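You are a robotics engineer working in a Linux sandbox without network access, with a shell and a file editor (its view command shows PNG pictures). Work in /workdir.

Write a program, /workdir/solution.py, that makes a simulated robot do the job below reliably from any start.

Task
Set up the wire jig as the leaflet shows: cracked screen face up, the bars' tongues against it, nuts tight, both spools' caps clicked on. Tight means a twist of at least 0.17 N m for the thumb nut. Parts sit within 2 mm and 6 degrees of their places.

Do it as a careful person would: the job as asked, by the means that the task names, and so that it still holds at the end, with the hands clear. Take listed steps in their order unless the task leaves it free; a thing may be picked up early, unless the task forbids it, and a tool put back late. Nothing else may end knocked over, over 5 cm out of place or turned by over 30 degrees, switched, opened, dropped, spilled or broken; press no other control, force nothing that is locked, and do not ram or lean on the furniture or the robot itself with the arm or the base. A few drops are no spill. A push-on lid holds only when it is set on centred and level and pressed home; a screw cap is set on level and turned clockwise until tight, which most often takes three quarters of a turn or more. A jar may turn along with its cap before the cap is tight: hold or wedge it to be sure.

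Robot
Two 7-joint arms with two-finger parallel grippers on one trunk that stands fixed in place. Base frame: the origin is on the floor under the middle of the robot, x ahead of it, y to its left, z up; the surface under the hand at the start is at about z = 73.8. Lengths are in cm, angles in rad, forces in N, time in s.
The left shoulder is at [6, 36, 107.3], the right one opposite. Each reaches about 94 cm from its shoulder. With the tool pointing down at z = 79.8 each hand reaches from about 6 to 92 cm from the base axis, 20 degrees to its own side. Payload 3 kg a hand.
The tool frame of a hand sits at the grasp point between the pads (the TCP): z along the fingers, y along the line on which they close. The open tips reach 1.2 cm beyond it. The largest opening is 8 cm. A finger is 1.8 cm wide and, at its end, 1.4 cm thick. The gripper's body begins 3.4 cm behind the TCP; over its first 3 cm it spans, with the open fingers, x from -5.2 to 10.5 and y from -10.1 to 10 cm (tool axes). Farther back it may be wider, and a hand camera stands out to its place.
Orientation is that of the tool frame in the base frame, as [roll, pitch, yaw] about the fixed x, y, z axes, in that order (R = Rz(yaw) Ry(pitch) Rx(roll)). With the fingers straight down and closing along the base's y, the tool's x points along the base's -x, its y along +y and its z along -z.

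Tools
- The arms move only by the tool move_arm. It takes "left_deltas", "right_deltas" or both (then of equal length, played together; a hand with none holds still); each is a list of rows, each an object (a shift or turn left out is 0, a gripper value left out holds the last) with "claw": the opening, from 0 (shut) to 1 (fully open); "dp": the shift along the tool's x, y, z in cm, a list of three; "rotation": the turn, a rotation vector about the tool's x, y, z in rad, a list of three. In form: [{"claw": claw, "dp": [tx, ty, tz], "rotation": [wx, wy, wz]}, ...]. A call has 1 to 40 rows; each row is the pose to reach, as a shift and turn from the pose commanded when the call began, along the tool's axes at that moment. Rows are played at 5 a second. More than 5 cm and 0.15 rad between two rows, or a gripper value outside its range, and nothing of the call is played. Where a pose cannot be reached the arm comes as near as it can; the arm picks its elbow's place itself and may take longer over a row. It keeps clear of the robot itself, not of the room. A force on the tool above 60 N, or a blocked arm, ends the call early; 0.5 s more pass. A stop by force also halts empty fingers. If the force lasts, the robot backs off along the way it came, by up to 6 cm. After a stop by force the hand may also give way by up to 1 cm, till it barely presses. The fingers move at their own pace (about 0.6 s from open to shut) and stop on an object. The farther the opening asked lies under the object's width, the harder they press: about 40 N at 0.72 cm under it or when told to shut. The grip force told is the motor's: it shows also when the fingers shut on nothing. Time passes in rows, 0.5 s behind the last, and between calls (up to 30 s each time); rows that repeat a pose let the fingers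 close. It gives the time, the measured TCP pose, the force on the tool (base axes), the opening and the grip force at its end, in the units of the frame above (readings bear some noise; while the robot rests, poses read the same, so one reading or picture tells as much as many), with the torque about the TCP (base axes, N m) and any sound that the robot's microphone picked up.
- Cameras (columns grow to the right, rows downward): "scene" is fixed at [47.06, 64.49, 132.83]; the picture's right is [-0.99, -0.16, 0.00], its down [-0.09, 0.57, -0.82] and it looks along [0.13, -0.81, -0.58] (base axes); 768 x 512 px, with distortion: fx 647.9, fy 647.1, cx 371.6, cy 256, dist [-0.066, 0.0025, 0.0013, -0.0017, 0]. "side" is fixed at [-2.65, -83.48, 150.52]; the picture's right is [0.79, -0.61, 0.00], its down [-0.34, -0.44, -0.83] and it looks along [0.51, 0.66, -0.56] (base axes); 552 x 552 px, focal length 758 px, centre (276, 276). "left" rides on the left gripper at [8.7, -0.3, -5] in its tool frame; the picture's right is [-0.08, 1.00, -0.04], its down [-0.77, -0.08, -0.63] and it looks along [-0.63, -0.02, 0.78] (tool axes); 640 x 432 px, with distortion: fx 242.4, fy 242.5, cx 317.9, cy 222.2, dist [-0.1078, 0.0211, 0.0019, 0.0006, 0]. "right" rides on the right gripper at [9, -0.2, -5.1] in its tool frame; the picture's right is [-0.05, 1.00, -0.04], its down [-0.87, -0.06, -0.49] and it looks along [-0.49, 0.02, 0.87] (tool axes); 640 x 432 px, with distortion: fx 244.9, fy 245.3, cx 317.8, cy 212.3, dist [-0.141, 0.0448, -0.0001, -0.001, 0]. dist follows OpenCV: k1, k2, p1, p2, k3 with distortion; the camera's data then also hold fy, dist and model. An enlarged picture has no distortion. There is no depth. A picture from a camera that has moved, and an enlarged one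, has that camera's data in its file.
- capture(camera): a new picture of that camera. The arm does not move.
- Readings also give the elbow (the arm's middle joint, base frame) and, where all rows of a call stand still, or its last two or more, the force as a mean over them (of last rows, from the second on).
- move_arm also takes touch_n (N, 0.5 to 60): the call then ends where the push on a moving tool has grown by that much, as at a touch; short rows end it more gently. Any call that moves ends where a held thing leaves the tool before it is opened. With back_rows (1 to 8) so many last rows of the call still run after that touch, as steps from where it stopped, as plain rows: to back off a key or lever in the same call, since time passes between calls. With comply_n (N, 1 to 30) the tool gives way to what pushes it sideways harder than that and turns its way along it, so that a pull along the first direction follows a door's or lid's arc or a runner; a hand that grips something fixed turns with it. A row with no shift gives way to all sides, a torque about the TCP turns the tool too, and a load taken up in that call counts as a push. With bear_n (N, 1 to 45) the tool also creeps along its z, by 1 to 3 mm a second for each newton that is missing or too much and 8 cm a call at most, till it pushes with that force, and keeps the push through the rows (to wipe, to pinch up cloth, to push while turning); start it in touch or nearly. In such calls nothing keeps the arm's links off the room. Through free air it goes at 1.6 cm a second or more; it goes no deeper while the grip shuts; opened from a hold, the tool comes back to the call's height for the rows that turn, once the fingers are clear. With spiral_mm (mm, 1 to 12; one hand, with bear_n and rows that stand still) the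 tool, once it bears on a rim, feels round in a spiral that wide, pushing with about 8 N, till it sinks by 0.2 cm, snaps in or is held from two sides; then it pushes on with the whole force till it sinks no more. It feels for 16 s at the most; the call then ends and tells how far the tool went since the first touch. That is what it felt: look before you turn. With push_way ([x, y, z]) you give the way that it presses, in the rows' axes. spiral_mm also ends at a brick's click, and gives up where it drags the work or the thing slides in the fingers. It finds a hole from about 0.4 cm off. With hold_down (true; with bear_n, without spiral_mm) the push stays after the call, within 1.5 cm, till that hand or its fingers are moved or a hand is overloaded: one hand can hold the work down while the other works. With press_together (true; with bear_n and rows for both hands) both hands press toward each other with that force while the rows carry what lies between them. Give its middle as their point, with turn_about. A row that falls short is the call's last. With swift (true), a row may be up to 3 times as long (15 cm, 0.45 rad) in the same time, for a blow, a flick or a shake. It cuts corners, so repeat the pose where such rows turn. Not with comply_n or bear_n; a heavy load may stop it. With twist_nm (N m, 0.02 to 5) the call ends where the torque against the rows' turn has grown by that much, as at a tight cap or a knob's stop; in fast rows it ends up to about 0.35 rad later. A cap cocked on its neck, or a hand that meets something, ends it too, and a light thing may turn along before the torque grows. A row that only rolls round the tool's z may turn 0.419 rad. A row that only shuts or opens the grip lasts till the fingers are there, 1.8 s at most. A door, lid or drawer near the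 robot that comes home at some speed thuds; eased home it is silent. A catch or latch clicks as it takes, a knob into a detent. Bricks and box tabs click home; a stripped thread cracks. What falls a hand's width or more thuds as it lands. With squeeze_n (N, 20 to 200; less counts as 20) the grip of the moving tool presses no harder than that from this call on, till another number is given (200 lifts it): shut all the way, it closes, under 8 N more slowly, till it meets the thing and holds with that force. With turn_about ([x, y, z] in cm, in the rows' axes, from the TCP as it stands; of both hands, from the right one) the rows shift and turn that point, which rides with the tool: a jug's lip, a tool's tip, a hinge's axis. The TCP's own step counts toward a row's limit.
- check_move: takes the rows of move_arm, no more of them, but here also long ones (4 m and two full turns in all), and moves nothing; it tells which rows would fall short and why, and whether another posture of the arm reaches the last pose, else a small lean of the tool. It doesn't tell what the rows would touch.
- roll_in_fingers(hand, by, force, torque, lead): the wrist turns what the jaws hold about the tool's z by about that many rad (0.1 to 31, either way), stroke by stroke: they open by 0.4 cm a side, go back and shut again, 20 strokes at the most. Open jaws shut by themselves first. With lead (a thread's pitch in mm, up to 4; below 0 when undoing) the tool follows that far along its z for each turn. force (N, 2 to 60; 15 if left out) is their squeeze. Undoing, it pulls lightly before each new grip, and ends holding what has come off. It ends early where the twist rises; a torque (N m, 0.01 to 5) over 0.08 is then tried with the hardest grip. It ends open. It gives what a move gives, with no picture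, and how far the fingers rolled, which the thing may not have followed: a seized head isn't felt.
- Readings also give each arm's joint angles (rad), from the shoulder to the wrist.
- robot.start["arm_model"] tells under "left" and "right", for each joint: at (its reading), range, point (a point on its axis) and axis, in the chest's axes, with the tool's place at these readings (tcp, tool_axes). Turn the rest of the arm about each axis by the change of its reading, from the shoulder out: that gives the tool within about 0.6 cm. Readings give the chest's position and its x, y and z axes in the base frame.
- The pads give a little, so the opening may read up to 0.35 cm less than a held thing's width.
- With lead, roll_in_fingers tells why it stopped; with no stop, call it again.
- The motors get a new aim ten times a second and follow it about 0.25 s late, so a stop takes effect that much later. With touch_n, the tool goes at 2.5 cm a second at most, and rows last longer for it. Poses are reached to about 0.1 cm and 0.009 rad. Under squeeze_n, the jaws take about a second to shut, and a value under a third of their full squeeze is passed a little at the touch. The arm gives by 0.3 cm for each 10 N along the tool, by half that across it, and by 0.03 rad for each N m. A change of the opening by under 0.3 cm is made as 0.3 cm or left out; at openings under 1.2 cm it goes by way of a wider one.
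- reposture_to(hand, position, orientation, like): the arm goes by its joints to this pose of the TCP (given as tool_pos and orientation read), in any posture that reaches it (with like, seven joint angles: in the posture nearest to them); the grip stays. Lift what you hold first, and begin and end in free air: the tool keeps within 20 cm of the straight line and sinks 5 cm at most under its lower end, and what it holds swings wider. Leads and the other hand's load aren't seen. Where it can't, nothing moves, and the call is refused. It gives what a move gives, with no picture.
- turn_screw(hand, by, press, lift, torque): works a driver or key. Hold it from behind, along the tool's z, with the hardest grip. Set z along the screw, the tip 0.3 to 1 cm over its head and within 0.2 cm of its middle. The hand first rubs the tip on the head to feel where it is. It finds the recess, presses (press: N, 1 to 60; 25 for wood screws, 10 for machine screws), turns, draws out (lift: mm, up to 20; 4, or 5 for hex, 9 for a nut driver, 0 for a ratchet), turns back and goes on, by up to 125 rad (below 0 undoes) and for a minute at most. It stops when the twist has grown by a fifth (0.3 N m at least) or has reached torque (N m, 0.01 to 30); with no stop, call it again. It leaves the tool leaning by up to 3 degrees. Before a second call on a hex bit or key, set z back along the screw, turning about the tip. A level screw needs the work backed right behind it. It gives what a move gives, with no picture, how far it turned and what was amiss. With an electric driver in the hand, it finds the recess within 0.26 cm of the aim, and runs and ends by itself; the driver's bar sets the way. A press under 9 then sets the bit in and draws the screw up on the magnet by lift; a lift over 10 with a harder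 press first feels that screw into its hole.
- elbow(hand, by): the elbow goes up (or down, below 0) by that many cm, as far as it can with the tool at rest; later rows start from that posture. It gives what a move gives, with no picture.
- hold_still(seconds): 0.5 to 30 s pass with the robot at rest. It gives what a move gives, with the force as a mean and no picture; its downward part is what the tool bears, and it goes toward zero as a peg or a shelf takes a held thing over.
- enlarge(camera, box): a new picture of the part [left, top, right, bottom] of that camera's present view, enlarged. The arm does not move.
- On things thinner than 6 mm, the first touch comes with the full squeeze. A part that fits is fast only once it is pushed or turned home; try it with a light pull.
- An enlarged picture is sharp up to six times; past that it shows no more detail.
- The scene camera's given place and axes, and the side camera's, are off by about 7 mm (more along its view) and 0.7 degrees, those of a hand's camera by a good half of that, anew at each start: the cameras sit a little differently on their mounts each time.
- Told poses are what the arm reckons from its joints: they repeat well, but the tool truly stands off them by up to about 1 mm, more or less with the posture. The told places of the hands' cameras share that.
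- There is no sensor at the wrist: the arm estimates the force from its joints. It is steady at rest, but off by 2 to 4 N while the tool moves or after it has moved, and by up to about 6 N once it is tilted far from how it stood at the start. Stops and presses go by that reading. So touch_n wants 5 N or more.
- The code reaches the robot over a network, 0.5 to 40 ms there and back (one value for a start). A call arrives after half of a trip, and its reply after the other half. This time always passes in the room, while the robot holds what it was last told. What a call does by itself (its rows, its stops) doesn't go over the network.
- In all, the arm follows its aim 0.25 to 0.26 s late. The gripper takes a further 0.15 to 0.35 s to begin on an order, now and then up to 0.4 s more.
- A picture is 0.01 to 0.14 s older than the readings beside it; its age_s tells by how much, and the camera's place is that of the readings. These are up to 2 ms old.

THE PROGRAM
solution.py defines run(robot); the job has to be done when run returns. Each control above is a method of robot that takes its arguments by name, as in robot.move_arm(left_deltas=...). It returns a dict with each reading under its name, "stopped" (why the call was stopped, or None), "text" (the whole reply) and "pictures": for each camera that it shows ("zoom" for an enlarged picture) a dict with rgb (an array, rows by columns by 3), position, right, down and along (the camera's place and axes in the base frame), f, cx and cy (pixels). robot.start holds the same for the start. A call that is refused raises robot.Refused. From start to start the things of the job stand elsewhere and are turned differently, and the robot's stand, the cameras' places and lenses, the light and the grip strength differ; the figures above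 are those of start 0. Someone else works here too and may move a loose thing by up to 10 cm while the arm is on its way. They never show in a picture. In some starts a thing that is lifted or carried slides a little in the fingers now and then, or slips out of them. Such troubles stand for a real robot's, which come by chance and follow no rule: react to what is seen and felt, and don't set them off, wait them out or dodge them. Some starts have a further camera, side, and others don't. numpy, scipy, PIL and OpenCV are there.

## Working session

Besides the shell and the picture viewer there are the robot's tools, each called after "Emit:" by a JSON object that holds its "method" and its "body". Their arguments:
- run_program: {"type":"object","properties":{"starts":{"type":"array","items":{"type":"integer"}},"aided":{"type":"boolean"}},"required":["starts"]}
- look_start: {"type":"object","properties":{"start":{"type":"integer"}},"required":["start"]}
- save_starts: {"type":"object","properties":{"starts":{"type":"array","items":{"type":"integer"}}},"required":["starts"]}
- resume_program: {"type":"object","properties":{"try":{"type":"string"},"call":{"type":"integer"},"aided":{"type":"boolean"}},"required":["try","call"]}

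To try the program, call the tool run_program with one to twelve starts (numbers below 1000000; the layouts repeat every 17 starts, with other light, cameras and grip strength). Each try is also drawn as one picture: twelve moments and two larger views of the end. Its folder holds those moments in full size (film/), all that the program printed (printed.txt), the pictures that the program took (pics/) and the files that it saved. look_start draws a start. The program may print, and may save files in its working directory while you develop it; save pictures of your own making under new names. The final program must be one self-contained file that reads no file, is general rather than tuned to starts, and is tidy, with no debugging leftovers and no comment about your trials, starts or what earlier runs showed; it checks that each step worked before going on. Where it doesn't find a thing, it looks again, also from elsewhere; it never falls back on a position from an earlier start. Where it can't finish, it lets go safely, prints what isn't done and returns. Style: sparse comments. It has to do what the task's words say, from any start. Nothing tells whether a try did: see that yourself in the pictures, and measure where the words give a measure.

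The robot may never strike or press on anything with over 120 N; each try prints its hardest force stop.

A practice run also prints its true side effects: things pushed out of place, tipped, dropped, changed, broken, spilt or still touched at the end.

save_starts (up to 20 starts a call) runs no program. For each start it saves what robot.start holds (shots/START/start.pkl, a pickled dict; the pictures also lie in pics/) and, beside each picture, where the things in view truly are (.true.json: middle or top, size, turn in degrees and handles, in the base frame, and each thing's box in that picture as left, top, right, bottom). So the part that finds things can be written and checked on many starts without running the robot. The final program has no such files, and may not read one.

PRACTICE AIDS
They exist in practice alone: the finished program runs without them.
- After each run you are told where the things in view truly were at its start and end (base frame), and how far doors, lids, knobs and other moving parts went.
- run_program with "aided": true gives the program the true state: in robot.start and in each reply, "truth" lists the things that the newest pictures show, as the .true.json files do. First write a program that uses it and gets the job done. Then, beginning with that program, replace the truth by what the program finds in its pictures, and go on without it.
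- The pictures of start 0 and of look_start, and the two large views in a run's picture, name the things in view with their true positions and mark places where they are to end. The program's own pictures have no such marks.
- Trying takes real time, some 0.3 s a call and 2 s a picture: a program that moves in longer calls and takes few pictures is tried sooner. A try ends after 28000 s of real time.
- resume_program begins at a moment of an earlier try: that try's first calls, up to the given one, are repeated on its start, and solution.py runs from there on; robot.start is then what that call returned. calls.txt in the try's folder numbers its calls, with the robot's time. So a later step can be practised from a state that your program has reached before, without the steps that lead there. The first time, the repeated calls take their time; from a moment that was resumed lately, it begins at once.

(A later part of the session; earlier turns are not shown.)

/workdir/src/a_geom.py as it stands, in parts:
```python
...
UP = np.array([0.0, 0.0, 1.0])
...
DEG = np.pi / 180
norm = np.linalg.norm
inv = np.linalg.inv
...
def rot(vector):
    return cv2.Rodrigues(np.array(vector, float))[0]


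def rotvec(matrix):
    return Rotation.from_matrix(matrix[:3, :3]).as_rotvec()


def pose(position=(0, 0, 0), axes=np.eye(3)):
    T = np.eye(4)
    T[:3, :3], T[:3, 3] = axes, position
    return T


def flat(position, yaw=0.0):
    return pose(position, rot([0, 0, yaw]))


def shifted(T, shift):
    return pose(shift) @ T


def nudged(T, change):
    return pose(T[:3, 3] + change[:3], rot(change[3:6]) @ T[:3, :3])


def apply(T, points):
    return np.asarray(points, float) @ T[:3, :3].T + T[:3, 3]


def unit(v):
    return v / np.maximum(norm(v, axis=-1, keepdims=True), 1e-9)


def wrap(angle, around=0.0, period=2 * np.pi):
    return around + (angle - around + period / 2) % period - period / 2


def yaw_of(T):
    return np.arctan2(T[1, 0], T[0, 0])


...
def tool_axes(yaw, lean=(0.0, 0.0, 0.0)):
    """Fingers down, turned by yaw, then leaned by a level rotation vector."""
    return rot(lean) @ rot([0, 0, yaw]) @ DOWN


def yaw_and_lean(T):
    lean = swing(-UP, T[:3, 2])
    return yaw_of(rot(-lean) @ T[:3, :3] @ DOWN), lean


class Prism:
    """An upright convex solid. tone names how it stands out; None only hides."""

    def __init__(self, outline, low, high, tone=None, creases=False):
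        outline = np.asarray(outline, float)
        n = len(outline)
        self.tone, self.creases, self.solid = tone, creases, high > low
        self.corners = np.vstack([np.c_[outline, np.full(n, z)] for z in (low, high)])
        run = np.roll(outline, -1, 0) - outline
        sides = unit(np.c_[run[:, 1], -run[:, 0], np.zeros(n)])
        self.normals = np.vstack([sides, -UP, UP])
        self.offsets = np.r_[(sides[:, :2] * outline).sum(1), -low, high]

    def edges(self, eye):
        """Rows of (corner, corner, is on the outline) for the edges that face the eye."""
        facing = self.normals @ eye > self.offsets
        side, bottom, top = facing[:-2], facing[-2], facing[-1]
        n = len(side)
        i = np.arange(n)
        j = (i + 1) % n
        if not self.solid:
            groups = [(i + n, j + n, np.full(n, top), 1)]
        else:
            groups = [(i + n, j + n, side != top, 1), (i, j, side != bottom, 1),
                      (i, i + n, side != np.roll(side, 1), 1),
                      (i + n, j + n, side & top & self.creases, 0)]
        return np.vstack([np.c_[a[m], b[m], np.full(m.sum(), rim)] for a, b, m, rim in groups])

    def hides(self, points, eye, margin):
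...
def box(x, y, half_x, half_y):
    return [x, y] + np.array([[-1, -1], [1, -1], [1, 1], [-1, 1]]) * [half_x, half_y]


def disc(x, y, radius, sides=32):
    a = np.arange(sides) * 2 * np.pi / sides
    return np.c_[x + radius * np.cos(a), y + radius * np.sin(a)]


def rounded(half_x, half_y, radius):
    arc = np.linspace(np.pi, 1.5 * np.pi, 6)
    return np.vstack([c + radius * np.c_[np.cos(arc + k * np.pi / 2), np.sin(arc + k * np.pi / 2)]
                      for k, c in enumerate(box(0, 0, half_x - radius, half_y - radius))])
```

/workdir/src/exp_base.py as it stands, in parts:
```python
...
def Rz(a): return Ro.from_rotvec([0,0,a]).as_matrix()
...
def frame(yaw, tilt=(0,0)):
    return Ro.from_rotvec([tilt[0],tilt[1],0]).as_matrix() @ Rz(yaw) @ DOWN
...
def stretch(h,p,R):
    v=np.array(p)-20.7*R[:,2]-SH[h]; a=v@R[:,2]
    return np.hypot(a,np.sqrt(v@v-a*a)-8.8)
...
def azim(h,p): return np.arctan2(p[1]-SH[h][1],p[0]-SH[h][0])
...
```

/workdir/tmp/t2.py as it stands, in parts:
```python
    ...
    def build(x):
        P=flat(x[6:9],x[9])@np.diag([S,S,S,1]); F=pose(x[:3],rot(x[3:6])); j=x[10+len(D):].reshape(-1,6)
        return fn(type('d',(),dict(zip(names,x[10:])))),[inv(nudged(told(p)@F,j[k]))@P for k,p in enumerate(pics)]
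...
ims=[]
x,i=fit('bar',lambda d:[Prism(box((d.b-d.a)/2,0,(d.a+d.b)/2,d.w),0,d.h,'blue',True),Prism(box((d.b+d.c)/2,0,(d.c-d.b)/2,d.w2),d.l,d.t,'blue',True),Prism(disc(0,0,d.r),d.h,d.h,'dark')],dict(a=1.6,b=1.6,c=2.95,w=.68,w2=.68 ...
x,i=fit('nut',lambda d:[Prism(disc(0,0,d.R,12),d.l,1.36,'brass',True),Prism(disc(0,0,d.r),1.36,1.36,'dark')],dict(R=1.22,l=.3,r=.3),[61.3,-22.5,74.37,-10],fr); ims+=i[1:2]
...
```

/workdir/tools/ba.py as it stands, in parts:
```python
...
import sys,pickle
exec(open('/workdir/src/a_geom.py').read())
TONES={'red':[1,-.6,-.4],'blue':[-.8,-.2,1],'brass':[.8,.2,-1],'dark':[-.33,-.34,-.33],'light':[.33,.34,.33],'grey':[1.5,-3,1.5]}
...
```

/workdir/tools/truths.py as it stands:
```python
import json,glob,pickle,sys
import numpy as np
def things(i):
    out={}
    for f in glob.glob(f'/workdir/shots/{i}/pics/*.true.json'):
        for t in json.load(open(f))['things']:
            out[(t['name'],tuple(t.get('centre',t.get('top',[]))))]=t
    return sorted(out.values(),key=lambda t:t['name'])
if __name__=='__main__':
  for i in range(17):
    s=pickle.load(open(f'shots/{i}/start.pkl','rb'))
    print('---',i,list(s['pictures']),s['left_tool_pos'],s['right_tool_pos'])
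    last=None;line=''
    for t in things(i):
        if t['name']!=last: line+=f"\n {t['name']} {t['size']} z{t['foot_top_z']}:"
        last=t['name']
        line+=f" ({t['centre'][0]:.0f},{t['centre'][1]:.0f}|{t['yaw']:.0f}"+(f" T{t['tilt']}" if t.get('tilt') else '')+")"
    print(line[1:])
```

View /workdir/tmp/a.png

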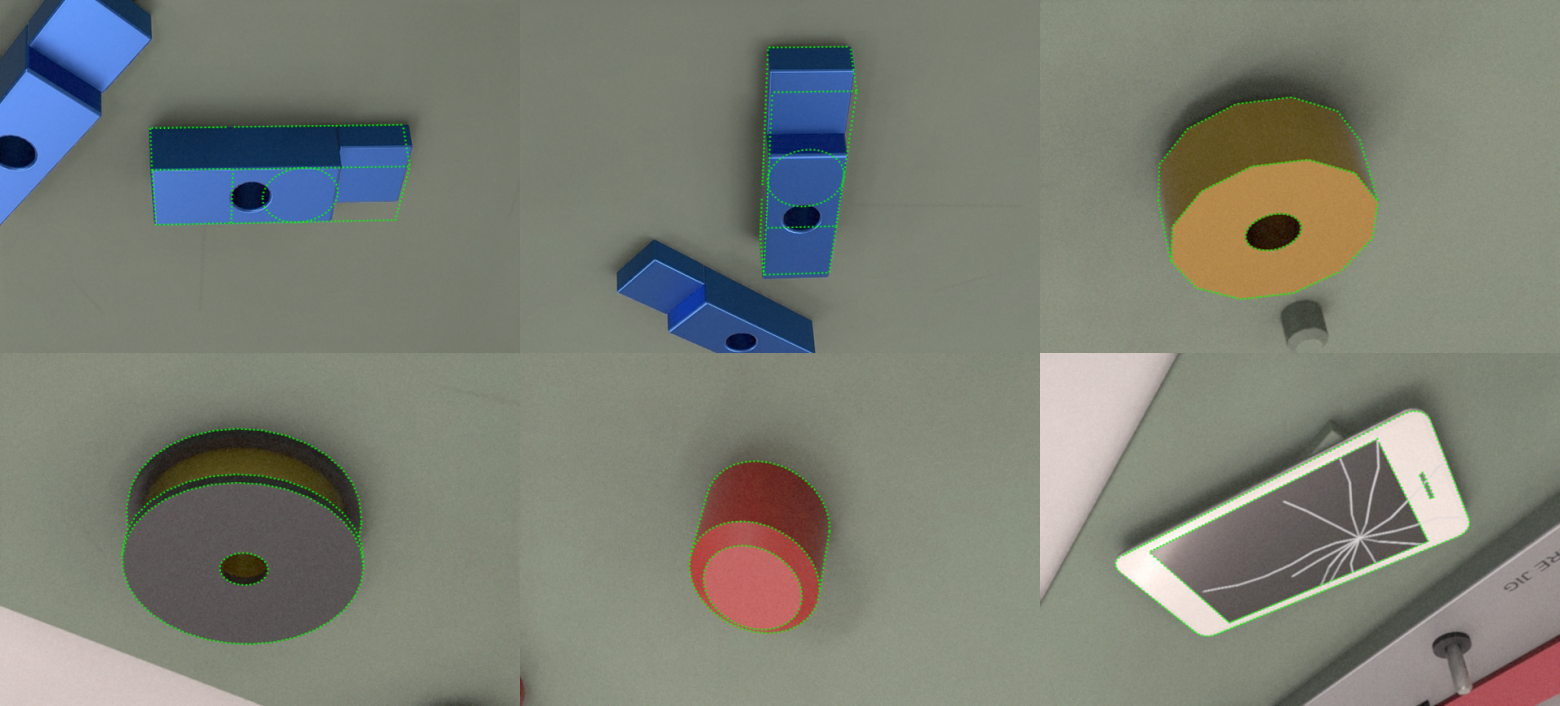

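```bash
cd /workdir; sed -i 's/\[65.62,20.48,74.37,-156\]/[64.38,19.92,74.37,24]/' tmp/t2.py; python3 tmp/t2.py | sed -n 3,5p; cat > tmp/t.py <<'EOF'
import sys; sys.path.insert(0,'tools')
from truths import *
exec(open('src/exp_base.py').read())
def lean(h,p,lim=71.5):
    a=azim(h,p)
    for t in range(0,60):
        R=frame(0,np.radians(t)*np.array([np.sin(a),-np.cos(a)]))
        if stretch(h,p,R)<lim: return t
    return 99
for i in range(17):
    T=things(i); g=lambda n:[t for t in T if t['name']==n]
    sc=g('cracked screen')[0]; z=g('thumb nut')[0]['foot_top_z'][0]
    s=f'{i}: '
    if g('wire jig plate'): c=np.array(g('wire jig plate')[0]['centre']); a=np.radians(g('wire jig plate')[0]['yaw'])
    elif g('jig board'): a=np.radians(g('jig board')[0]['yaw']); c=np.array(g('jig board')[0]['centre'])+Rz(a)@[0,6.1,0]
    else: a=-np.pi/2; c=np.array(sc['centre'])+[15.5,0,0]; s+='~'
    c[2]=z+1.36
    P=lambda *v:c+Rz(a)@v
    s+=f"studsL {[ (lean('left',P(-8.93,y,2.2)),lean('right',P(-8.93,y,2.2))) for y in(-2.2,2.2)]} studsR {[(lean('left',P(8.93,y,2.2)),lean('right',P(8.93,y,2.2))) for y in(-2.2,2.2)]} mid {[(lean('left',P(0,y,1.3)),lean('right',P(0,y,1.3))) for y in(-6,0,6)]}"
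    s+=f" bars {max(lean('left',np.r_[t['centre'][:2],z+1.3]) for t in g('clamp bar'))} nuts {max(lean('right',np.r_[t['centre'][:2],z+1.6]) for t in g('thumb nut'))}"
    print(s, np.round(Rz(-a)@(sc['centre']-c),1)[:2])
    for t in T:
        if t['name'] in('spray can','solvent bottle','cotton bud pot','spray bottle','swab tube'): print('      ',t['name'],np.round(Rz(-a)@(t['centre']-c),0)[:2],'nearest part',min(round(np.hypot(*(np.array(u['centre'])-t['centre'])[:2]),1) for u in T if u['name'] in('clamp bar','thumb nut','wire spool','spindle cap')))
EOF
python3 tmp/t.py
```

```text
  6.9218e+01 -2.4010e+00  7.5816e+01] -99.09 {}
median 0.2820491361015741 inl 0.8517049960348929
bar 4 [-4.6100e-01  1.4800e-01  7.1000e-02 -0.0000e+00  5.0000e-03  4.0000e-03
0: studsL [(0, 0), (0, 0)] studsR [(0, 0), (0, 0)] mid [(0, 0), (0, 0), (0, 0)] bars 1 nuts 0 [ -0.6 -15.5]
1: studsL [(0, 9), (0, 21)] studsR [(1, 0), (13, 0)] mid [(0, 0), (0, 0), (16, 13)] bars 15 nuts 0 [  0.4 -15.4]
       spray bottle [-43. -21.] nearest part 22.4
2: studsL [(0, 0), (0, 4)] studsR [(0, 0), (0, 0)] mid [(0, 0), (0, 0), (0, 0)] bars 0 nuts 0 [ -0.3 -15.8]
       spray can [43. -6.] nearest part 15.9
3: studsL [(0, 0), (0, 5)] studsR [(0, 0), (0, 0)] mid [(0, 0), (0, 0), (0, 0)] bars 0 nuts 0 [  0.1 -14.8]
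       spray bottle [43. -9.] nearest part 18.2
       swab tube [46. 14.] nearest part 23.9
4: studsL [(0, 0), (0, 0)] studsR [(6, 0), (19, 0)] mid [(0, 0), (0, 0), (17, 0)] bars 0 nuts 0 [ -0.3 -15.8]
       spray can [-40.  -3.] nearest part 22.0
5: studsL [(0, 0), (0, 0)] studsR [(0, 0), (2, 0)] mid [(0, 0), (0, 0), (0, 0)] bars 0 nuts 0 [  0.4 -15.2]
6: studsL [(0, 35), (0, 99)] studsR [(0, 0), (5, 9)] mid [(0, 2), (0, 18), (6, 99)] bars 0 nuts 6 [ -0.5 -15.2]
7: studsL [(0, 0), (8, 2)] studsR [(19, 0), (41, 0)] mid [(0, 0), (12, 0), (40, 0)] bars 24 nuts 0 [  0.3 -15.5]
       cotton bud pot [ 49. -15.] nearest part 21.9
8: studsL [(0, 3), (0, 15)] studsR [(0, 0), (10, 0)] mid [(0, 0), (0, 0), (6, 13)] bars 0 nuts 0 [ -0.2 -15.4]
       cotton bud pot [47. -9.] nearest part 20.3
9: ~studsL [(0, 17), (0, 36)] studsR [(9, 0), (23, 2)] mid [(0, 0), (2, 8), (21, 30)] bars 0 nuts 0 [ -0.  -15.5]
       solvent bottle [42. -1.] nearest part 13.9
       spray can [ 49. -16.] nearest part 21.8
10: ~studsL [(0, 0), (0, 0)] studsR [(0, 0), (5, 0)] mid [(0, 0), (0, 0), (0, 0)] bars 0 nuts 0 [ -0.  -15.5]
       spray bottle [ 43. -12.] nearest part 16.8
       swab tube [48.  9.] nearest part 18.6
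11: ~studsL [(0, 23), (0, 44)] studsR [(0, 0), (0, 0)] mid [(0, 0), (0, 6), (0, 22)] bars 0 nuts 1 [ -0.  -15.5]
       cotton bud pot [47. -6.] nearest part 23.1
       spray bottle [40. 18.] nearest part 20.5
12: studsL [(0, 0), (0, 0)] studsR [(0, 0), (6, 0)] mid [(0, 0), (0, 0), (0, 0)] bars 0 nuts 0 [  0.5 -14.7]
       spray bottle [44.  8.] nearest part 19.5
13: studsL [(0, 6), (0, 18)] studsR [(8, 0), (22, 0)] mid [(0, 0), (1, 0), (19, 16)] bars 0 nuts 7 [ -0.3 -15.1]
       cotton bud pot [46. -6.] nearest part 20.3
       spray bottle [ 43. -17.] nearest part 17.5
14: studsL [(0, 13), (5, 30)] studsR [(19, 0), (42, 2)] mid [(0, 0), (10, 6), (35, 28)] bars 24 nuts 9 [  0.1 -15.8]
       solvent bottle [ 45. -16.] nearest part 21.8
15: studsL [(0, 99), (0, 99)] studsR [(0, 4), (2, 17)] mid [(0, 6), (0, 26), (1, 99)] bars 0 nuts 8 [ -0.6 -15.1]
       solvent bottle [44. -6.] nearest part 16.7
16: studsL [(0, 0), (0, 0)] studsR [(0, 0), (0, 0)] mid [(0, 0), (0, 0), (0, 0)] bars 0 nuts 0 [  0.4 -15. ]
       cotton bud pot [ 42. -19.] nearest part 17.6
```

```bash
cd /workdir; python3 tmp/t2.py | sed -n 6p
cat > src/b_models.py <<'EOF'
# ---------------------------------------------------------------- the things
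# Sizes are nominal; the common scale of the kit is measured at each start.
# The plate's frame lies on its top face, x to the robot's right, y away from it.

STUD_X, STUD_Y, SPINDLE_Y = 8.932, 2.232, 6.013
PLATE_HALF, PLATE_THICK, MAT_THICK = (11.38, 8.28), 1.38, 0.56
PAD_HALF, PAD_TOP, COLLAR_TOP, STUD_TOP, SPINDLE_TOP = (5.721, 2.225), 0.353, 0.281, 2.45, 2.52
MAT_MIDDLE, MAT_HALF = (0.0, -6.1), (30.0, 15.5)
RISER_Y, RISER_HALF, RISER_HEIGHT = -15.3, (4.3, 2.1), 0.72
BAR_TAIL, BAR_STEP, BAR_TIP, BAR_HALF = 1.63, 1.6, 2.9, 0.67


def plate_solids():
    solids = [Prism(box(0, 0, PLATE_HALF[0] - 0.04, PLATE_HALF[1] - 0.04), 0, 0, "any"),
              Prism(box(0, 0, *PLATE_HALF), -PLATE_THICK, -0.01),
              Prism(box(0, 0, *PAD_HALF), 0, PAD_TOP, "red")]
    for b in (-1, 1):
        solids += [Prism(disc(0, b * SPINDLE_Y, 0.87), 0, COLLAR_TOP, "dark"),
                   Prism(disc(0, b * SPINDLE_Y, 0.369, 16), COLLAR_TOP, SPINDLE_TOP - 0.1, "any")]
        for a in (-1, 1):
            solids += [Prism(box(a * 4.66, b * 2.959, 0.465, 0.085), 0, 0.48, "dark"),
                       Prism(disc(a * STUD_X, b * STUD_Y, 0.289, 16), 0, STUD_TOP - 0.1, "any")]
            solids += [Prism(box(a * 9.709, b * STUD_Y + rib, 0.751, 0.086), 0, 0.193, "dark")
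                       for rib in (-0.825, 0.825)]
    return solids


SOLIDS = {
    "plate": plate_solids(),
    "screen": [Prism(rounded(6.016, 2.816, 0.59), 0.26, 0.26, "any"),
               Prism(rounded(6.016, 2.816, 0.59), 0, 0.25),
               Prism(box(0, 0, 4.424, 2.457), 0.26, 0.26, "dark"),
               Prism(box(-5.172, 0, 0.066, 0.578), 0.26, 0.26, "dark")],
    "bar": [Prism(box((BAR_STEP - BAR_TAIL) / 2, 0, (BAR_STEP + BAR_TAIL) / 2, BAR_HALF), 0, 0.96, "blue", True),
            Prism(box((BAR_TIP + BAR_STEP) / 2, 0, (BAR_TIP - BAR_STEP) / 2, BAR_HALF), 0, 0.47, "blue", True),
            Prism(disc(0, 0, 0.35, 20), 0.96, 0.96, "dark")],
    "nut": [Prism(disc(0, 0, 1.218, 24)[1::2], 0.385, 1.36, "brass", True),
            Prism(disc(0, 0, 0.319, 20), 1.36, 1.36, "dark")],
    "spool": [Prism(disc(0, 0, 2.04), 1.07, 1.26, "any", True),
              Prism(disc(0, 0, 2.04), 0, 0.19, "any"),
              Prism(disc(0, 0, 1.85), 0.19, 1.07),
              Prism(disc(0, 0, 0.408, 20), 1.26, 1.26, "any")],
    "cap": [Prism(disc(0, 0, 0.776), 0, 1.353, "red", True),
            Prism(disc(0, 0, 0.57), 1.353, 1.55),
            Prism(disc(0, 0, 0.583), 1.553, 1.553, "any")],
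}


EOF
cat > src/c_vision.py <<'EOF'
# ---------------------------------------------------------------- vision

TONES = {"red": (1, -0.6, -0.4), "blue": (-0.8, -0.2, 1), "brass": (0.8, 0.2, -1),
         "dark": (-0.33, -0.34, -0.33), "any": (0, 0, 0)}


def camera_pose(picture):
    axes = np.c_[picture["right"], picture["down"], picture["along"]]
    return pose(picture["position"], rot(rotvec(axes)))


class Shot:
    """An enlarged, undistorted picture from a hand camera."""

    def __init__(self, picture, arm):
        self.rgb = np.asarray(picture["rgb"], np.float32)
        self.f = picture["f"]
        self.centre = np.array([picture["cx"], picture["cy"]]) - 0.5
        self.size = np.array(self.rgb.shape[1::-1])
        self.told = camera_pose(picture)
        self.camera = self.told @ arm.camera_error
        self.tool = self.told @ inv(arm.mount)
        self.fingers = finger_solids(arm.gap)

    def project(self, points):
        return points[..., :2] / np.maximum(points[..., 2:], 0.5) * self.f + self.centre

    def pixels(self, points):
        return self.project(apply(inv(self.camera), points))

    def inside(self, pixels, border=4):
        return ((pixels > border) & (pixels < self.size - 1 - border)).all(-1)

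    def colours(self, pixels):
        pixels = pixels.astype(np.float32)
        return cv2.remap(self.rgb, pixels[..., 0], pixels[..., 1], cv2.INTER_LINEAR,
                         borderMode=cv2.BORDER_REPLICATE)


class Edges:
    """Points on a model's visible edges, each paired with the picture's edge near it."""

    def __init__(self, solids, T, shot, reach, blockers=()):
        self.shot = shot
        view = inv(shot.camera) @ T
        self.points, self.normals, tones, self.owner = self.sample(solids, view, T, blockers)
        self.reach = max(2.0, reach * shot.f / max(norm(view[:3, 3]), 8))
        self.found, self.weight = shot.project(apply(view, self.points)), np.zeros(len(tones))
        if len(tones):
            self.search(tones)

    def sample(self, solids, view, T, blockers):
        shot, eye, rows = self.shot, inv(view)[:3, 3], [np.zeros((0, 9))]
        spacing = np.clip(0.1 * shot.f / norm(eye), 2, 6)
        for index, solid in enumerate(solids):
            edges, corners = solid.edges(eye), apply(view, solid.corners)
            if not solid.tone or not len(edges) or corners[:, 2].min() < 1:
                continue
            uv = shot.project(corners)
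            run = uv[edges[:, 1]] - uv[edges[:, 0]]
            lengths = norm(run, axis=1)
            ends = np.cumsum(lengths)
            along = np.arange(spacing / 2, ends[-1], spacing)
            e = np.searchsorted(ends, along)
            t = ((ends[e] - along) / lengths[e])[:, None]
            points = solid.corners[edges[e, 0]] * t + solid.corners[edges[e, 1]] * (1 - t)
            pixels = shot.project(apply(view, points))
            normals = unit(run[e][:, ::-1] * [1, -1])
            normals *= np.sign(((pixels - uv.mean(0)) * normals).sum(1))[:, None]
            rows.append(np.c_[points, normals, edges[e, 2:] * np.array(TONES[solid.tone]),
                              np.full(len(e), index)][shot.inside(pixels)])
        rows = np.vstack(rows)
        for index, solid in enumerate(solids):
            if solid.solid:
                rows = rows[(rows[:, 8] == index) | ~solid.hides(rows[:, :3], eye, 0.02)]
        for place, others in [(shot.tool, shot.fingers), *blockers]:
            local = inv(place) @ T
            for solid in others:
                if solid.solid:
                    rows = rows[~solid.hides(apply(local, rows[:, :3]), apply(local, eye), solid.halo)]
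        return rows[:, :3], rows[:, 3:5], rows[:, 5:8], rows[:, 8]

    def search(self, tones):
        step = max(0.5, self.reach / 30)
        offsets = np.arange(-self.reach - 3, self.reach + 3.01, step)
        line = self.found[:, None] + offsets[:, None] * self.normals[:, None]
        tangent = (self.normals[:, ::-1] * [1, -1])[:, None]
        profile = np.mean([self.shot.colours(line + k * tangent) for k in range(-2, 3)], 0)
        slope = gaussian_filter1d(profile, 1.6, axis=1, order=1)
        contrast = 8 * slope / (gaussian_filter1d(profile, 4, axis=1) + 15)
        strength = np.where(tones.any(1)[:, None], -(contrast * tones[:, None]).sum(2),
                            0.58 * norm(contrast, axis=2) - 0.03)
        nearness = np.exp(-0.5 * (offsets / self.reach) ** 2) * (np.abs(offsets) <= self.reach)
        rows, best = np.arange(len(tones)), (strength * nearness).argmax(1)
        self.weight = np.clip((strength[rows, best] - 0.04) / 0.12, 0, 1)
        steep = norm(slope, axis=2)
        best = np.where(np.abs(np.arange(len(offsets)) - best[:, None]) <= 3, steep, 0).argmax(1)
        best = best.clip(1, len(offsets) - 2)
        a, b, c = (steep[rows, best + k] for k in (-1, 0, 1))
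        shift = offsets[best] + step * np.clip(0.5 * (a - c) / np.minimum(a - 2 * b + c, -1e-6), -1, 1)
        self.found = self.found + shift[:, None] * self.normals

    def misses(self, view):
        return ((self.shot.project(apply(view, self.points)) - self.found) * self.normals).sum(1)


def solve(edges, views, x, spread):
    """One robust least-squares step for x, which has the given prior spread about zero."""
    def misses(x):
        return np.concatenate([e.misses(view) for e, view in zip(edges, views(x))])

    noise = np.concatenate([np.full(len(e.weight), max(0.7, e.reach / 4)) for e in edges])
    trust = np.concatenate([e.weight * min(1, 60 / (1 + e.weight.sum())) for e in edges]) / noise ** 2
    r = misses(x)
    J = np.array([misses(x + 1e-5 * axis) - r for axis in np.eye(len(x))]).T / 1e-5
    stiffness, step = 1 / np.square(spread), np.zeros(len(x))
    for slack in (4, 3, 2, 1.5, 1.5, 1.5):
        w = trust / (1 + ((r + J @ step) / (slack * noise)) ** 2) ** 2
        step = -np.linalg.solve(J.T @ (J * w[:, None]) + np.diag(stiffness), J.T @ (w * r) + stiffness * x)
    return x + step


def fit(solids, guess, shot, spread, reaches, blockers=(), axes=np.eye(3)):
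    """The pose that lays the model on the picture, and the share of its edges that agree.

    spread is the uncertainty of the guess in shift and turn, along the given axes.
    """
    def moved(x):
        return nudged(guess, np.r_[axes @ x[:3], axes @ x[3:]])

    to_camera, x = inv(shot.camera), np.zeros(6)
    for reach in reaches:
        edges = Edges(solids, moved(x), shot, reach, blockers)
        if edges.weight.sum() < 8:
            return guess, 0.0
        x = solve([edges], lambda x: [to_camera @ moved(x)], x, spread)
    agree = np.abs(edges.misses(to_camera @ moved(x))) < max(0.8, edges.reach / 4)
    return moved(x), float(np.mean(edges.weight * agree))


class TopView:
    """A shot redrawn from straight above, on a level plane round the origin of a frame."""

    def __init__(self, shot, frame, half, cell, white):
        self.frame, self.half, self.cell = frame, np.asarray(half, float), cell
        x, y = np.meshgrid(*(np.arange(-h, h, cell) for h in self.half))
        self.points = apply(frame, np.dstack([x, y, 0 * x]))
        pixels = shot.pixels(self.points)
        self.seen = shot.inside(pixels, 0)
        self.rgb = cv2.GaussianBlur(shot.colours(pixels), (0, 0), 0.8) / np.float32(white)
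        self.hue, self.chroma, self.value = cv2.split(cv2.cvtColor(self.rgb / 255, cv2.COLOR_RGB2HSV))

    def hued(self, low, high, chroma=0.4):
        return self.seen & ((self.hue - low) % 360 < high - low) & (self.chroma > chroma) & (self.value > 0.06)

    def place(self, column, row, angle=0.0):
        return self.frame @ flat(np.r_[np.array([column, row]) * self.cell - self.half, 0], angle)


def find_plate(shot, solids, height):
    """The plate's pose from its red pad, or None; height is a rough guess of its level."""
    top = TopView(shot, flat([*shot.tool[:2, 3], height + PAD_TOP]), (45, 45), 0.2, np.ones(3))
    best, best_score = None, 0.45
    for chroma in (0.5, 0.35, 0.62):
        mask = cv2.morphologyEx(top.hued(-35, 28, chroma).astype(np.uint8), cv2.MORPH_OPEN, np.ones((5, 5)))
        for contour in cv2.findContours(mask, cv2.RETR_EXTERNAL, cv2.CHAIN_APPROX_NONE)[0]:
            middle, sides, angle = cv2.minAreaRect(contour)
            if not (9 < max(sides) * top.cell < 14 and 3 < min(sides) * top.cell < 6.5):
                continue
            yaw = wrap(angle * DEG + np.pi / 2 * (sides[0] < sides[1]), -np.pi / 2, np.pi)
            guess = shifted(top.place(*middle, yaw), -PAD_TOP * UP)
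            spread = (2, 2, 3, 0.005, 0.005, 0.1)
            guess, _ = fit([s for s in solids if s.tone == "red"], guess, shot, spread, (0.8, 0.3))
            T, score = fit(solids, guess, shot, spread, (0.4, 0.2, 0.1, 0.1))
            if score > best_score:
                best, best_score = T, score
        if best is not None:
            break
    return best


EOF
cat > src/d_arm.py <<'EOF'
# ---------------------------------------------------------------- the arms

TIP, FINGER_HALF, FINGER_THICK, FULL_GAP = 1.2, 0.9, 1.4, 8.0
WRIST_BACK, WRIST_ASIDE, ARM_LENGTH = 20.7, 8.8, 71.9
ROLL_RANGE = 2.86


class Trouble(Exception):
    """A step did not go as it should."""


def finger_solids(gap):
    solids = []
    for side in (-1, 1):
        solids += [Prism(box(0, side * (gap + FINGER_THICK) / 2, FINGER_HALF, FINGER_THICK / 2), -0.7, TIP),
                   Prism(box(0, side * (gap / 2 + 1.6), 1.05, 1.0), -3.4, -0.7)]
    return solids


class Arm:
    def __init__(self, robot, readings, hand):
        self.robot, self.readings, self.hand = robot, readings, hand
        self.side = 1 if hand == "left" else -1
        self.shoulder = np.array([6.0, 36.0 * self.side, 0.0]) + readings["chest position"]
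        self.lens = robot.start.get("pictures", {}).get(hand) or robot.capture(camera=hand)["pictures"][hand]
        self.mount = inv(self.tool) @ camera_pose(self.lens)
        self.camera_error = np.eye(4)
        self.aim = self.tool

    @property
    def tool(self):
        axes = Rotation.from_euler("xyz", self.readings[self.hand + "_orientation"]).as_matrix()
        return pose(self.readings[self.hand + "_tool_pos"], axes)

    @property
    def gap(self):
        return self.readings[self.hand + "_finger_gap"]

    @property
    def force(self):
        return np.array(self.readings[self.hand + "_ft_force"])

    @property
    def twist(self):
        return self.readings[self.hand + "_torque"][2]

    def bearing(self, position):
        x, y = position[:2] - self.shoulder[:2]
        return np.arctan2(y, x)

    def easy_yaw(self, position):
        """The tool's yaw with the last joint in the middle of its range."""
        return self.bearing(position) - self.side * np.pi / 4

    def roll(self, T):
        return wrap(yaw_and_lean(T)[0] - self.easy_yaw(T[:3, 3]))

    def slack(self, T):
        """How much farther the arm could stretch at this pose."""
        v = T[:3, 3] - WRIST_BACK * T[:3, 2] - self.shoulder
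        along = v @ T[:3, 2]
        return ARM_LENGTH - np.hypot(along, np.sqrt(v @ v - along ** 2) - WRIST_ASIDE)

    def within_reach(self, T, slack=1.5):
        while self.slack(T) < slack:
            T = shifted(T, 0.5 * unit((self.shoulder - T[:3, 3]) * [1, 1, 0]))
        return T

    def call(self, control, **arguments):
        reply = getattr(self.robot, control)(**arguments)
        self.readings.update(reply)
        return reply

    def play(self, poses, gap=None, **options):
        """Runs through the poses, one a row; gap is one opening or one for each row."""
        gaps = gap if isinstance(gap, list) else [gap] * len(poses)
        for first in range(0, len(poses), 40):
            rows = []
            for T, opening in zip(poses[first:first + 40], gaps[first:]):
                change = inv(self.aim) @ T
                rows.append({"dp": change[:3, 3].tolist(), "rotation": rotvec(change).tolist()})
                if opening is not None:
                    rows[-1]["claw"] = float(np.clip(opening / FULL_GAP, 0, 1))
            reply = self.call("move_arm", **{self.hand + "_deltas": rows}, **options)
            self.aim = T
            if reply["stopped"] or "out of reach" in reply["text"]:
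                self.aim = self.tool
                return False
        return True

    def path(self, goals, step=4.0, turn=0.14):
        """Rows through the goals that keep the last joint inside its range."""
        position = self.aim[:3, 3]
        yaw, lean = yaw_and_lean(self.aim)
        yaw = wrap(yaw, self.bearing(position) + self.side * self.readings[self.hand + "_joint angles"][6])
        state, poses = np.r_[position, lean, yaw], []
        for goal in goals:
            yaw, lean = yaw_and_lean(goal)
            change = np.r_[goal[:3, 3], lean, wrap(yaw, self.easy_yaw(goal[:3, 3]))] - state
            count = int(max(norm(change[:3]) / step, (norm(change[3:6]) + abs(change[6])) / turn)) + 1
            for _ in range(count):
                state = state + change / count
                poses.append(pose(state[:3], tool_axes(state[6], state[3:6])))
        return poses

    def move(self, *goals, gap=None, step=4.0):
        """A move through free air."""
        if not self.play(self.path(goals, step), gap):
            raise Trouble(f"the {self.hand} arm did not get through ({self.readings['stopped'] or 'out of reach'})")
        self.aim = nudged(self.aim, 0.6 * self.miss(self.aim))

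    def miss(self, goal):
        return np.r_[self.tool[:3, 3] - goal[:3, 3], rotvec(self.tool @ inv(goal))]

    def look(self, points):
        """An enlarged picture that takes in these points, as far as the camera sees them."""
        lens = self.lens
        size = np.array(np.shape(lens["rgb"])[1::-1])
        local = apply(inv(self.tool @ self.mount @ self.camera_error), points)
        xy = (local[:, :2] / np.maximum(local[:, 2:], 1)).clip(-1.5, 1.5)
        r2 = (xy ** 2).sum(1, keepdims=True).clip(0, 2)
        k1, k2 = lens.get("dist", (0, 0))[:2]
        pixels = (xy * (1 + k1 * r2 + k2 * r2 ** 2) * lens["f"] + [lens["cx"], lens["cy"]]).clip(0, size)
        half = np.maximum(np.ptp(pixels, axis=0), size / 6) / 2
        middle = ((pixels.min(0) + pixels.max(0)) / 2).clip(half, size - half)
        window = [int(round(v)) for v in (*(middle - half), *(middle + half))]
        return Shot(self.robot.enlarge(camera=self.hand, box=window)["pictures"]["zoom"], self)


EOF
python3 - <<'EOF'
s=open('/workdir/src/a_geom.py').read()
s=s.replace('''    """An upright convex solid. tone names how it stands out; None only hides."""

''','''    """An upright convex solid. tone names how it stands out; None only hides."""

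    halo = 0.04

''')
s=s.replace('''    def edges(self, eye):''','''    def scaled(self, scale):
        corners = self.corners * scale
        return Prism(corners[:len(corners) // 2, :2], corners[0, 2], corners[-1, 2], self.tone, self.creases)

    def distance(self, points):
        return (points @ self.normals.T - self.offsets).max(1).min()

    def edges(self, eye):''')
s=s.replace('''def disc(''','''def patch(T, half_x, half_y):
    return apply(T, np.c_[box(0, 0, half_x, half_y), np.zeros(4)])


def disc(''')
open('/workdir/src/a_geom.py','w').write(s)
EOF
cat > src/x1.py <<'EOF'
import pickle
def run(robot):
    readings=dict(robot.start); log=[]
    arms=[Arm(robot,readings,h) for h in('left','right')]
    def park(a): a.move(pose([42,a.side*36,108],tool_axes(0)),gap=8)
    def keep(tag,a,s,**k):
        s.rgb=s.rgb.astype('u1'); log.append(dict(tag=tag,hand=a.hand,tool=a.tool,shot={k:v for k,v in s.__dict__.items() if k!='fingers'},gap=a.gap,**k)); s.rgb=s.rgb.astype('f4')
    park(arms[1])
    for a in arms:
        a.move(pose([58,a.side*5,108],tool_axes(0,[0,.25,0])),gap=8)
        s=a.look(patch(flat([70,0,75]),25,35)); P=find_plate(s,SOLIDS['plate'],75.8); keep('first',a,s,P=P)
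        C=P[:3,3]; C[2]=75.8; P=flat(C,yaw_of(P))
        e=a.easy_yaw(C)
        for roll,pitch in [(135,0),(135,-25),(45,-25),(45,5),(-45,5),(-45,-25),(-135,10)]:
            R=tool_axes(e+a.side*roll*DEG)@rot([0,pitch*DEG,0])
            T=a.within_reach(pose(C-R@(25*unit(np.array([-.35,0,1]))+a.mount[:3,3]),R))
            a.move(T)
            s=a.look(patch(P,12,8.5)); Q=find_plate(s,SOLIDS['plate'],75.8); keep('cal',a,s,P=Q)
            if Q is None: print('no plate',a.hand,roll,pitch)
        for x in (-22*a.side,0):
            R=tool_axes(yaw_of(P)+np.pi/2)@rot([0,.26,0])
            T=a.within_reach(pose(apply(P,[x,-16,35])-R@a.mount[:3,3],R)); a.move(T)
            for y in(-15,3):
                s=a.look(patch(P@pose([x,y,-1]),16,11)); keep('survey',a,s,xy=(x,y))
        T=pose(apply(P,[-a.side*5,-6,4]),tool_axes(yaw_of(P)+np.pi/2)); a.move(shifted(T,[0,0,4]),T,gap=0)
        ok=a.play(a.path([shifted(T,[0,0,-5])],.2),touch_n=6); z=[a.tool[2,3]]; F=[a.force[2]]
        for k in range(4):
            a.play([shifted(a.aim,[0,0,-.12])]); z.append(a.tool[2,3]); F.append(a.force[2])
        print(a.hand,ok,np.array(z),np.array(F)); log.append(dict(tag='touch',hand=a.hand,z=z,F=F))
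        a.move(shifted(T,[0,0,20]),gap=8); park(a)
    pickle.dump(log,open('log.pkl','wb'))
EOF
cat src/[a-d]_*.py src/x1.py > solution.py
```

```text
  6.4507e+01  1.9973e+01  7.4417e+01] 24.08 {'a': 1.731, 'b': 1.523, 'c': 2.846, 'w': 0.668, 'w2': 0.671, 'h': 0.942, 't': 0.503, 'r': 0.353, 'l': -0.011}
```

Emit:
{"method": "run_program", "body": {"starts": [4,11,14,15], "aided": true}}

```text
start 4: the program ran to its end; ended at 87 s after 61 calls; force stops 0; side effects: none; picture: runs/009_start4/film.png
truly, at the start (base frame, cm): cracked screen middle [56.9, -4.7, 76.1], turned -157.0 degrees; clamp bar middle [79.7, 8.5, 75.7], turned -47.0 degrees; clamp bar middle [73.0, 11.4, 75.7], turned -7.0 degrees; clamp bar middle [68.4, 10.3, 75.7], turned 78.0 degrees; clamp bar middle [60.9, 11.5, 75.7], turned -54.0 degrees; wire spool middle [58.7, -15.2, 75.9], turned 143.0 degrees; wire spool middle [59.8, -27.8, 75.9], turned 94.0 degrees; thumb nut middle [76.5, -24.2, 75.9], turned -138.0 degrees; thumb nut middle [75.5, -32.8, 75.9], turned 147.0 degrees; thumb nut middle [65.8, -20.6, 75.9], turned -151.0 degrees; thumb nut middle [64.7, -30.9, 75.9], turned 16.0 degrees; spindle cap middle [50.2, -10.9, 76.0], turned -143.0 degrees; spindle cap middle [50.2, -21.3, 76.0], turned 71.0 degrees; spray can middle [75.0, 33.3, 86.5], turned 170.0 degrees; jig board middle [66.5, -6.4, 75.3], turned -98.0 degrees; wire jig plate middle [72.5, -7.2, 77.2], turned -98.0 degrees
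truly, at the end (base frame, cm): cracked screen middle [56.9, -4.7, 76.1], turned -157.0 degrees; clamp bar middle [79.7, 8.5, 75.7], turned -47.0 degrees; clamp bar middle [73.0, 11.4, 75.7], turned -7.0 degrees; clamp bar middle [68.4, 10.3, 75.7], turned 78.0 degrees; clamp bar middle [60.9, 11.5, 75.7], turned -54.0 degrees; wire spool middle [58.7, -15.2, 75.9], turned 143.0 degrees; wire spool middle [59.8, -27.8, 75.9], turned 94.0 degrees; thumb nut middle [76.5, -24.2, 75.9], turned -138.0 degrees; thumb nut middle [75.5, -32.8, 75.9], turned 147.0 degrees; thumb nut middle [65.8, -20.6, 75.9], turned -151.0 degrees; thumb nut middle [64.7, -30.9, 75.9], turned 16.0 degrees; spindle cap middle [50.2, -10.9, 76.0], turned -143.0 degrees; spindle cap middle [50.2, -21.3, 76.0], turned 71.0 degrees; spray can middle [75.0, 33.3, 86.5], turned 170.0 degrees
left False [77.87 77.87 77.87 77.86 77.86] [-0.7  1.5  3.5  5.6  9.3]
right False [77.85 77.85 77.85 77.85 77.85] [ 1.3  4.1  6.2 10.6 12.4]

start 11: the program crashed; ended at 53 s after 36 calls; force stops 0; side effects: none; picture: runs/009_start11/film.png
truly, at the start (base frame, cm): cracked screen middle [50.2, 19.5, 75.8], turned -6.0 degrees; clamp bar middle [70.6, 41.0, 75.5], turned 8.0 degrees; clamp bar middle [67.9, 39.5, 75.5], turned 126.0 degrees; clamp bar middle [58.0, 36.1, 75.5], turned -108.0 degrees; clamp bar middle [49.9, 39.8, 75.5], turned 165.0 degrees; wire spool middle [56.1, 3.5, 75.6], turned 144.0 degrees; wire spool middle [60.5, -3.4, 75.6], turned 100.0 degrees; thumb nut middle [73.9, 5.9, 75.7], turned 21.0 degrees; thumb nut middle [74.9, -2.2, 75.7], turned -38.0 degrees; thumb nut middle [66.3, 1.5, 75.7], turned -25.0 degrees; thumb nut middle [69.4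, -3.0, 75.7], turned -66.0 degrees; spindle cap middle [48.0, 3.5, 75.8], turned -87.0 degrees; spindle cap middle [52.2, -5.7, 75.8], turned -108.0 degrees; cotton bud pot middle [59.9, -27.5, 79.1], turned 88.0 degrees; spray bottle middle [83.5, -20.8, 79.3], turned -58.0 degrees; spray cap middle [75.8, -28.7, 75.8], turned 120.0 degrees
truly, at the end (base frame, cm): cracked screen middle [50.2, 19.5, 75.8], turned -6.0 degrees; clamp bar middle [70.6, 41.0, 75.5], turned 8.0 degrees; clamp bar middle [67.9, 39.5, 75.5], turned 126.0 degrees; clamp bar middle [58.0, 36.1, 75.5], turned -108.0 degrees; clamp bar middle [49.9, 39.8, 75.5], turned 165.0 degrees; wire spool middle [56.1, 3.5, 75.6], turned 144.0 degrees; wire spool middle [60.5, -3.4, 75.6], turned 100.0 degrees; thumb nut middle [73.9, 5.9, 75.7], turned 21.0 degrees; thumb nut middle [74.9, -2.2, 75.7], turned -38.0 degrees; thumb nut middle [66.3, 1.5, 75.7], turned -25.0 degrees; thumb nut middle [69.4, -3.0, 75.7], turned -66.0 degrees; spindle cap middle [48.0, 3.5, 75.8], turned -87.0 degrees; spindle cap middle [52.2, -5.7, 75.8], turned -108.0 degrees; jig board middle [59.6, 20.3, 75.0], turned -83.0 degrees; wire jig plate middle [65.6, 21.0, 77.0], turned -83.0 degrees; wire jig leaflet middle [94.3, 28.7, 88.2], turned -74.0 degrees
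left False [77.59 77.59 77.59 77.59 77.59] [-0.1  2.7  5.1  9.4 12.2]
Traceback (most recent call last):
  File "solution.py", line 522, in run
    a.move(T)
    ~~~~~~^^^
  File "solution.py", line 485, in move
    raise Trouble(f"the {self.hand} arm did not get through ({self.readings['stopped'] or 'out of reach'})")
<run_path>.Trouble: the right arm did not get through (out of reach)

start 14: the program ran to its end; ended at 88 s after 61 calls; force stops 0; side effects: none; picture: runs/009_start14/film.png
truly, at the start (base frame, cm): cracked screen middle [63.9, -1.5, 74.9], turned 0.0 degrees; clamp bar middle [90.3, 19.8, 74.4], turned -147.0 degrees; clamp bar middle [75.3, 18.8, 74.5], turned -54.0 degrees; clamp bar middle [72.5, 14.3, 74.5], turned -178.0 degrees; clamp bar middle [67.7, 21.2, 74.5], turned 80.0 degrees; wire spool middle [71.4, -17.0, 74.7], turned 75.0 degrees; wire spool middle [67.9, -24.7, 74.7], turned -161.0 degrees; thumb nut middle [85.7, -16.6, 74.7], turned -4.0 degrees; thumb nut middle [84.0, -20.8, 74.7], turned 24.0 degrees; thumb nut middle [78.2, -16.5, 74.7], turned 117.0 degrees; thumb nut middle [76.7, -23.3, 74.7], turned -133.0 degrees; spindle cap middle [59.7, -11.6, 74.8], turned -43.0 degrees; spindle cap middle [60.6, -23.0, 74.8], turned 94.0 degrees; solvent bottle middle [63.4, -46.0, 80.6], turned 143.0 degrees; jig board middle [73.6, -1.3, 74.1], turned -90.0 degrees; wire jig plate middle [79.7, -1.4, 76.0], turned -90.0 degrees
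truly, at the end (base frame, cm): cracked screen middle [63.9, -1.5, 74.9], turned 0.0 degrees; clamp bar middle [90.3, 19.8, 74.4], turned -147.0 degrees; clamp bar middle [75.3, 18.8, 74.5], turned -54.0 degrees; clamp bar middle [72.5, 14.3, 74.5], turned -178.0 degrees; clamp bar middle [67.7, 21.2, 74.5], turned 80.0 degrees; wire spool middle [71.4, -17.0, 74.7], turned 75.0 degrees; wire spool middle [67.9, -24.7, 74.7], turned -161.0 degrees; thumb nut middle [85.7, -16.6, 74.7], turned -4.0 degrees; thumb nut middle [84.0, -20.8, 74.7], turned 24.0 degrees; thumb nut middle [78.2, -16.5, 74.7], turned 117.0 degrees; thumb nut middle [76.7, -23.3, 74.7], turned -133.0 degrees; spindle cap middle [59.7, -11.6, 74.8], turned -43.0 degrees; spindle cap middle [60.6, -23.0, 74.8], turned 94.0 degrees; solvent bottle middle [63.4, -46.0, 80.6], turned 143.0 degrees
left False [76.73 76.73 76.73 76.73 76.73] [0.7 2.8 5.  8.3 9.8]
right False [76.61 76.61 76.61 76.6  76.6 ] [0.3 2.9 4.9 7.6 9.6]

start 15: the program ran to its end; ended at 90 s after 61 calls; force stops 0; side effects: none; picture: runs/009_start15/film.png
truly, at the start (base frame, cm): cracked screen middle [61.8, 12.7, 75.3], turned 20.0 degrees; clamp bar middle [78.7, 33.8, 75.0], turned 154.0 degrees; clamp bar middle [74.5, 30.9, 75.0], turned 49.0 degrees; clamp bar middle [67.7, 30.9, 75.0], turned 56.0 degrees; clamp bar middle [61.3, 36.0, 75.0], turned -116.0 degrees; wire spool middle [70.4, -2.1, 75.2], turned 56.0 degrees; wire spool middle [71.9, -11.7, 75.2], turned -145.0 degrees; thumb nut middle [80.5, -1.8, 75.2], turned -111.0 degrees; thumb nut middle [81.6, -14.5, 75.2], turned 152.0 degrees; thumb nut middle [76.9, -1.6, 75.2], turned -15.0 degrees; thumb nut middle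 [79.4, -7.3, 75.2], turned 149.0 degrees; spindle cap middle [57.8, 0.6, 75.3], turned -159.0 degrees; spindle cap middle [59.9, -15.4, 75.3], turned 167.0 degrees; solvent bottle middle [76.3, -30.3, 81.1], turned 26.0 degrees; jig board middle [70.9, 13.2, 74.6], turned -83.0 degrees; wire jig plate middle [76.9, 13.9, 76.5], turned -83.0 degrees
truly, at the end (base frame, cm): cracked screen middle [61.8, 12.7, 75.3], turned 20.0 degrees; clamp bar middle [78.7, 33.8, 75.0], turned 154.0 degrees; clamp bar middle [74.6, 31.0, 75.0], turned 49.0 degrees; clamp bar middle [67.7, 30.9, 75.0], turned 56.0 degrees; clamp bar middle [61.3, 36.0, 75.0], turned -116.0 degrees; wire spool middle [70.4, -2.0, 75.2], turned 56.0 degrees; wire spool middle [72.0, -11.7, 75.2], turned -145.0 degrees; thumb nut middle [80.5, -1.8, 75.2], turned -111.0 degrees; thumb nut middle [81.6, -14.5, 75.2], turned 152.0 degrees; thumb nut middle [76.9, -1.6, 75.2], turned -15.0 degrees; thumb nut middle [79.4, -7.3, 75.2], turned 149.0 degrees; spindle cap middle [57.8, 0.6, 75.3], turned -159.0 degrees; spindle cap middle [60.0, -15.4, 75.3], turned 167.0 degrees; solvent bottle middle [76.3, -30.3, 81.1], turned 26.0 degrees
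left False [77.05 77.05 77.04 77.04 77.04] [ 0.4  3.1  5.1  9.4 11. ]
right False [77.22 77.22 77.22 77.22 77.22] [ 4.   5.6  7.8 10.5 12.7]
```

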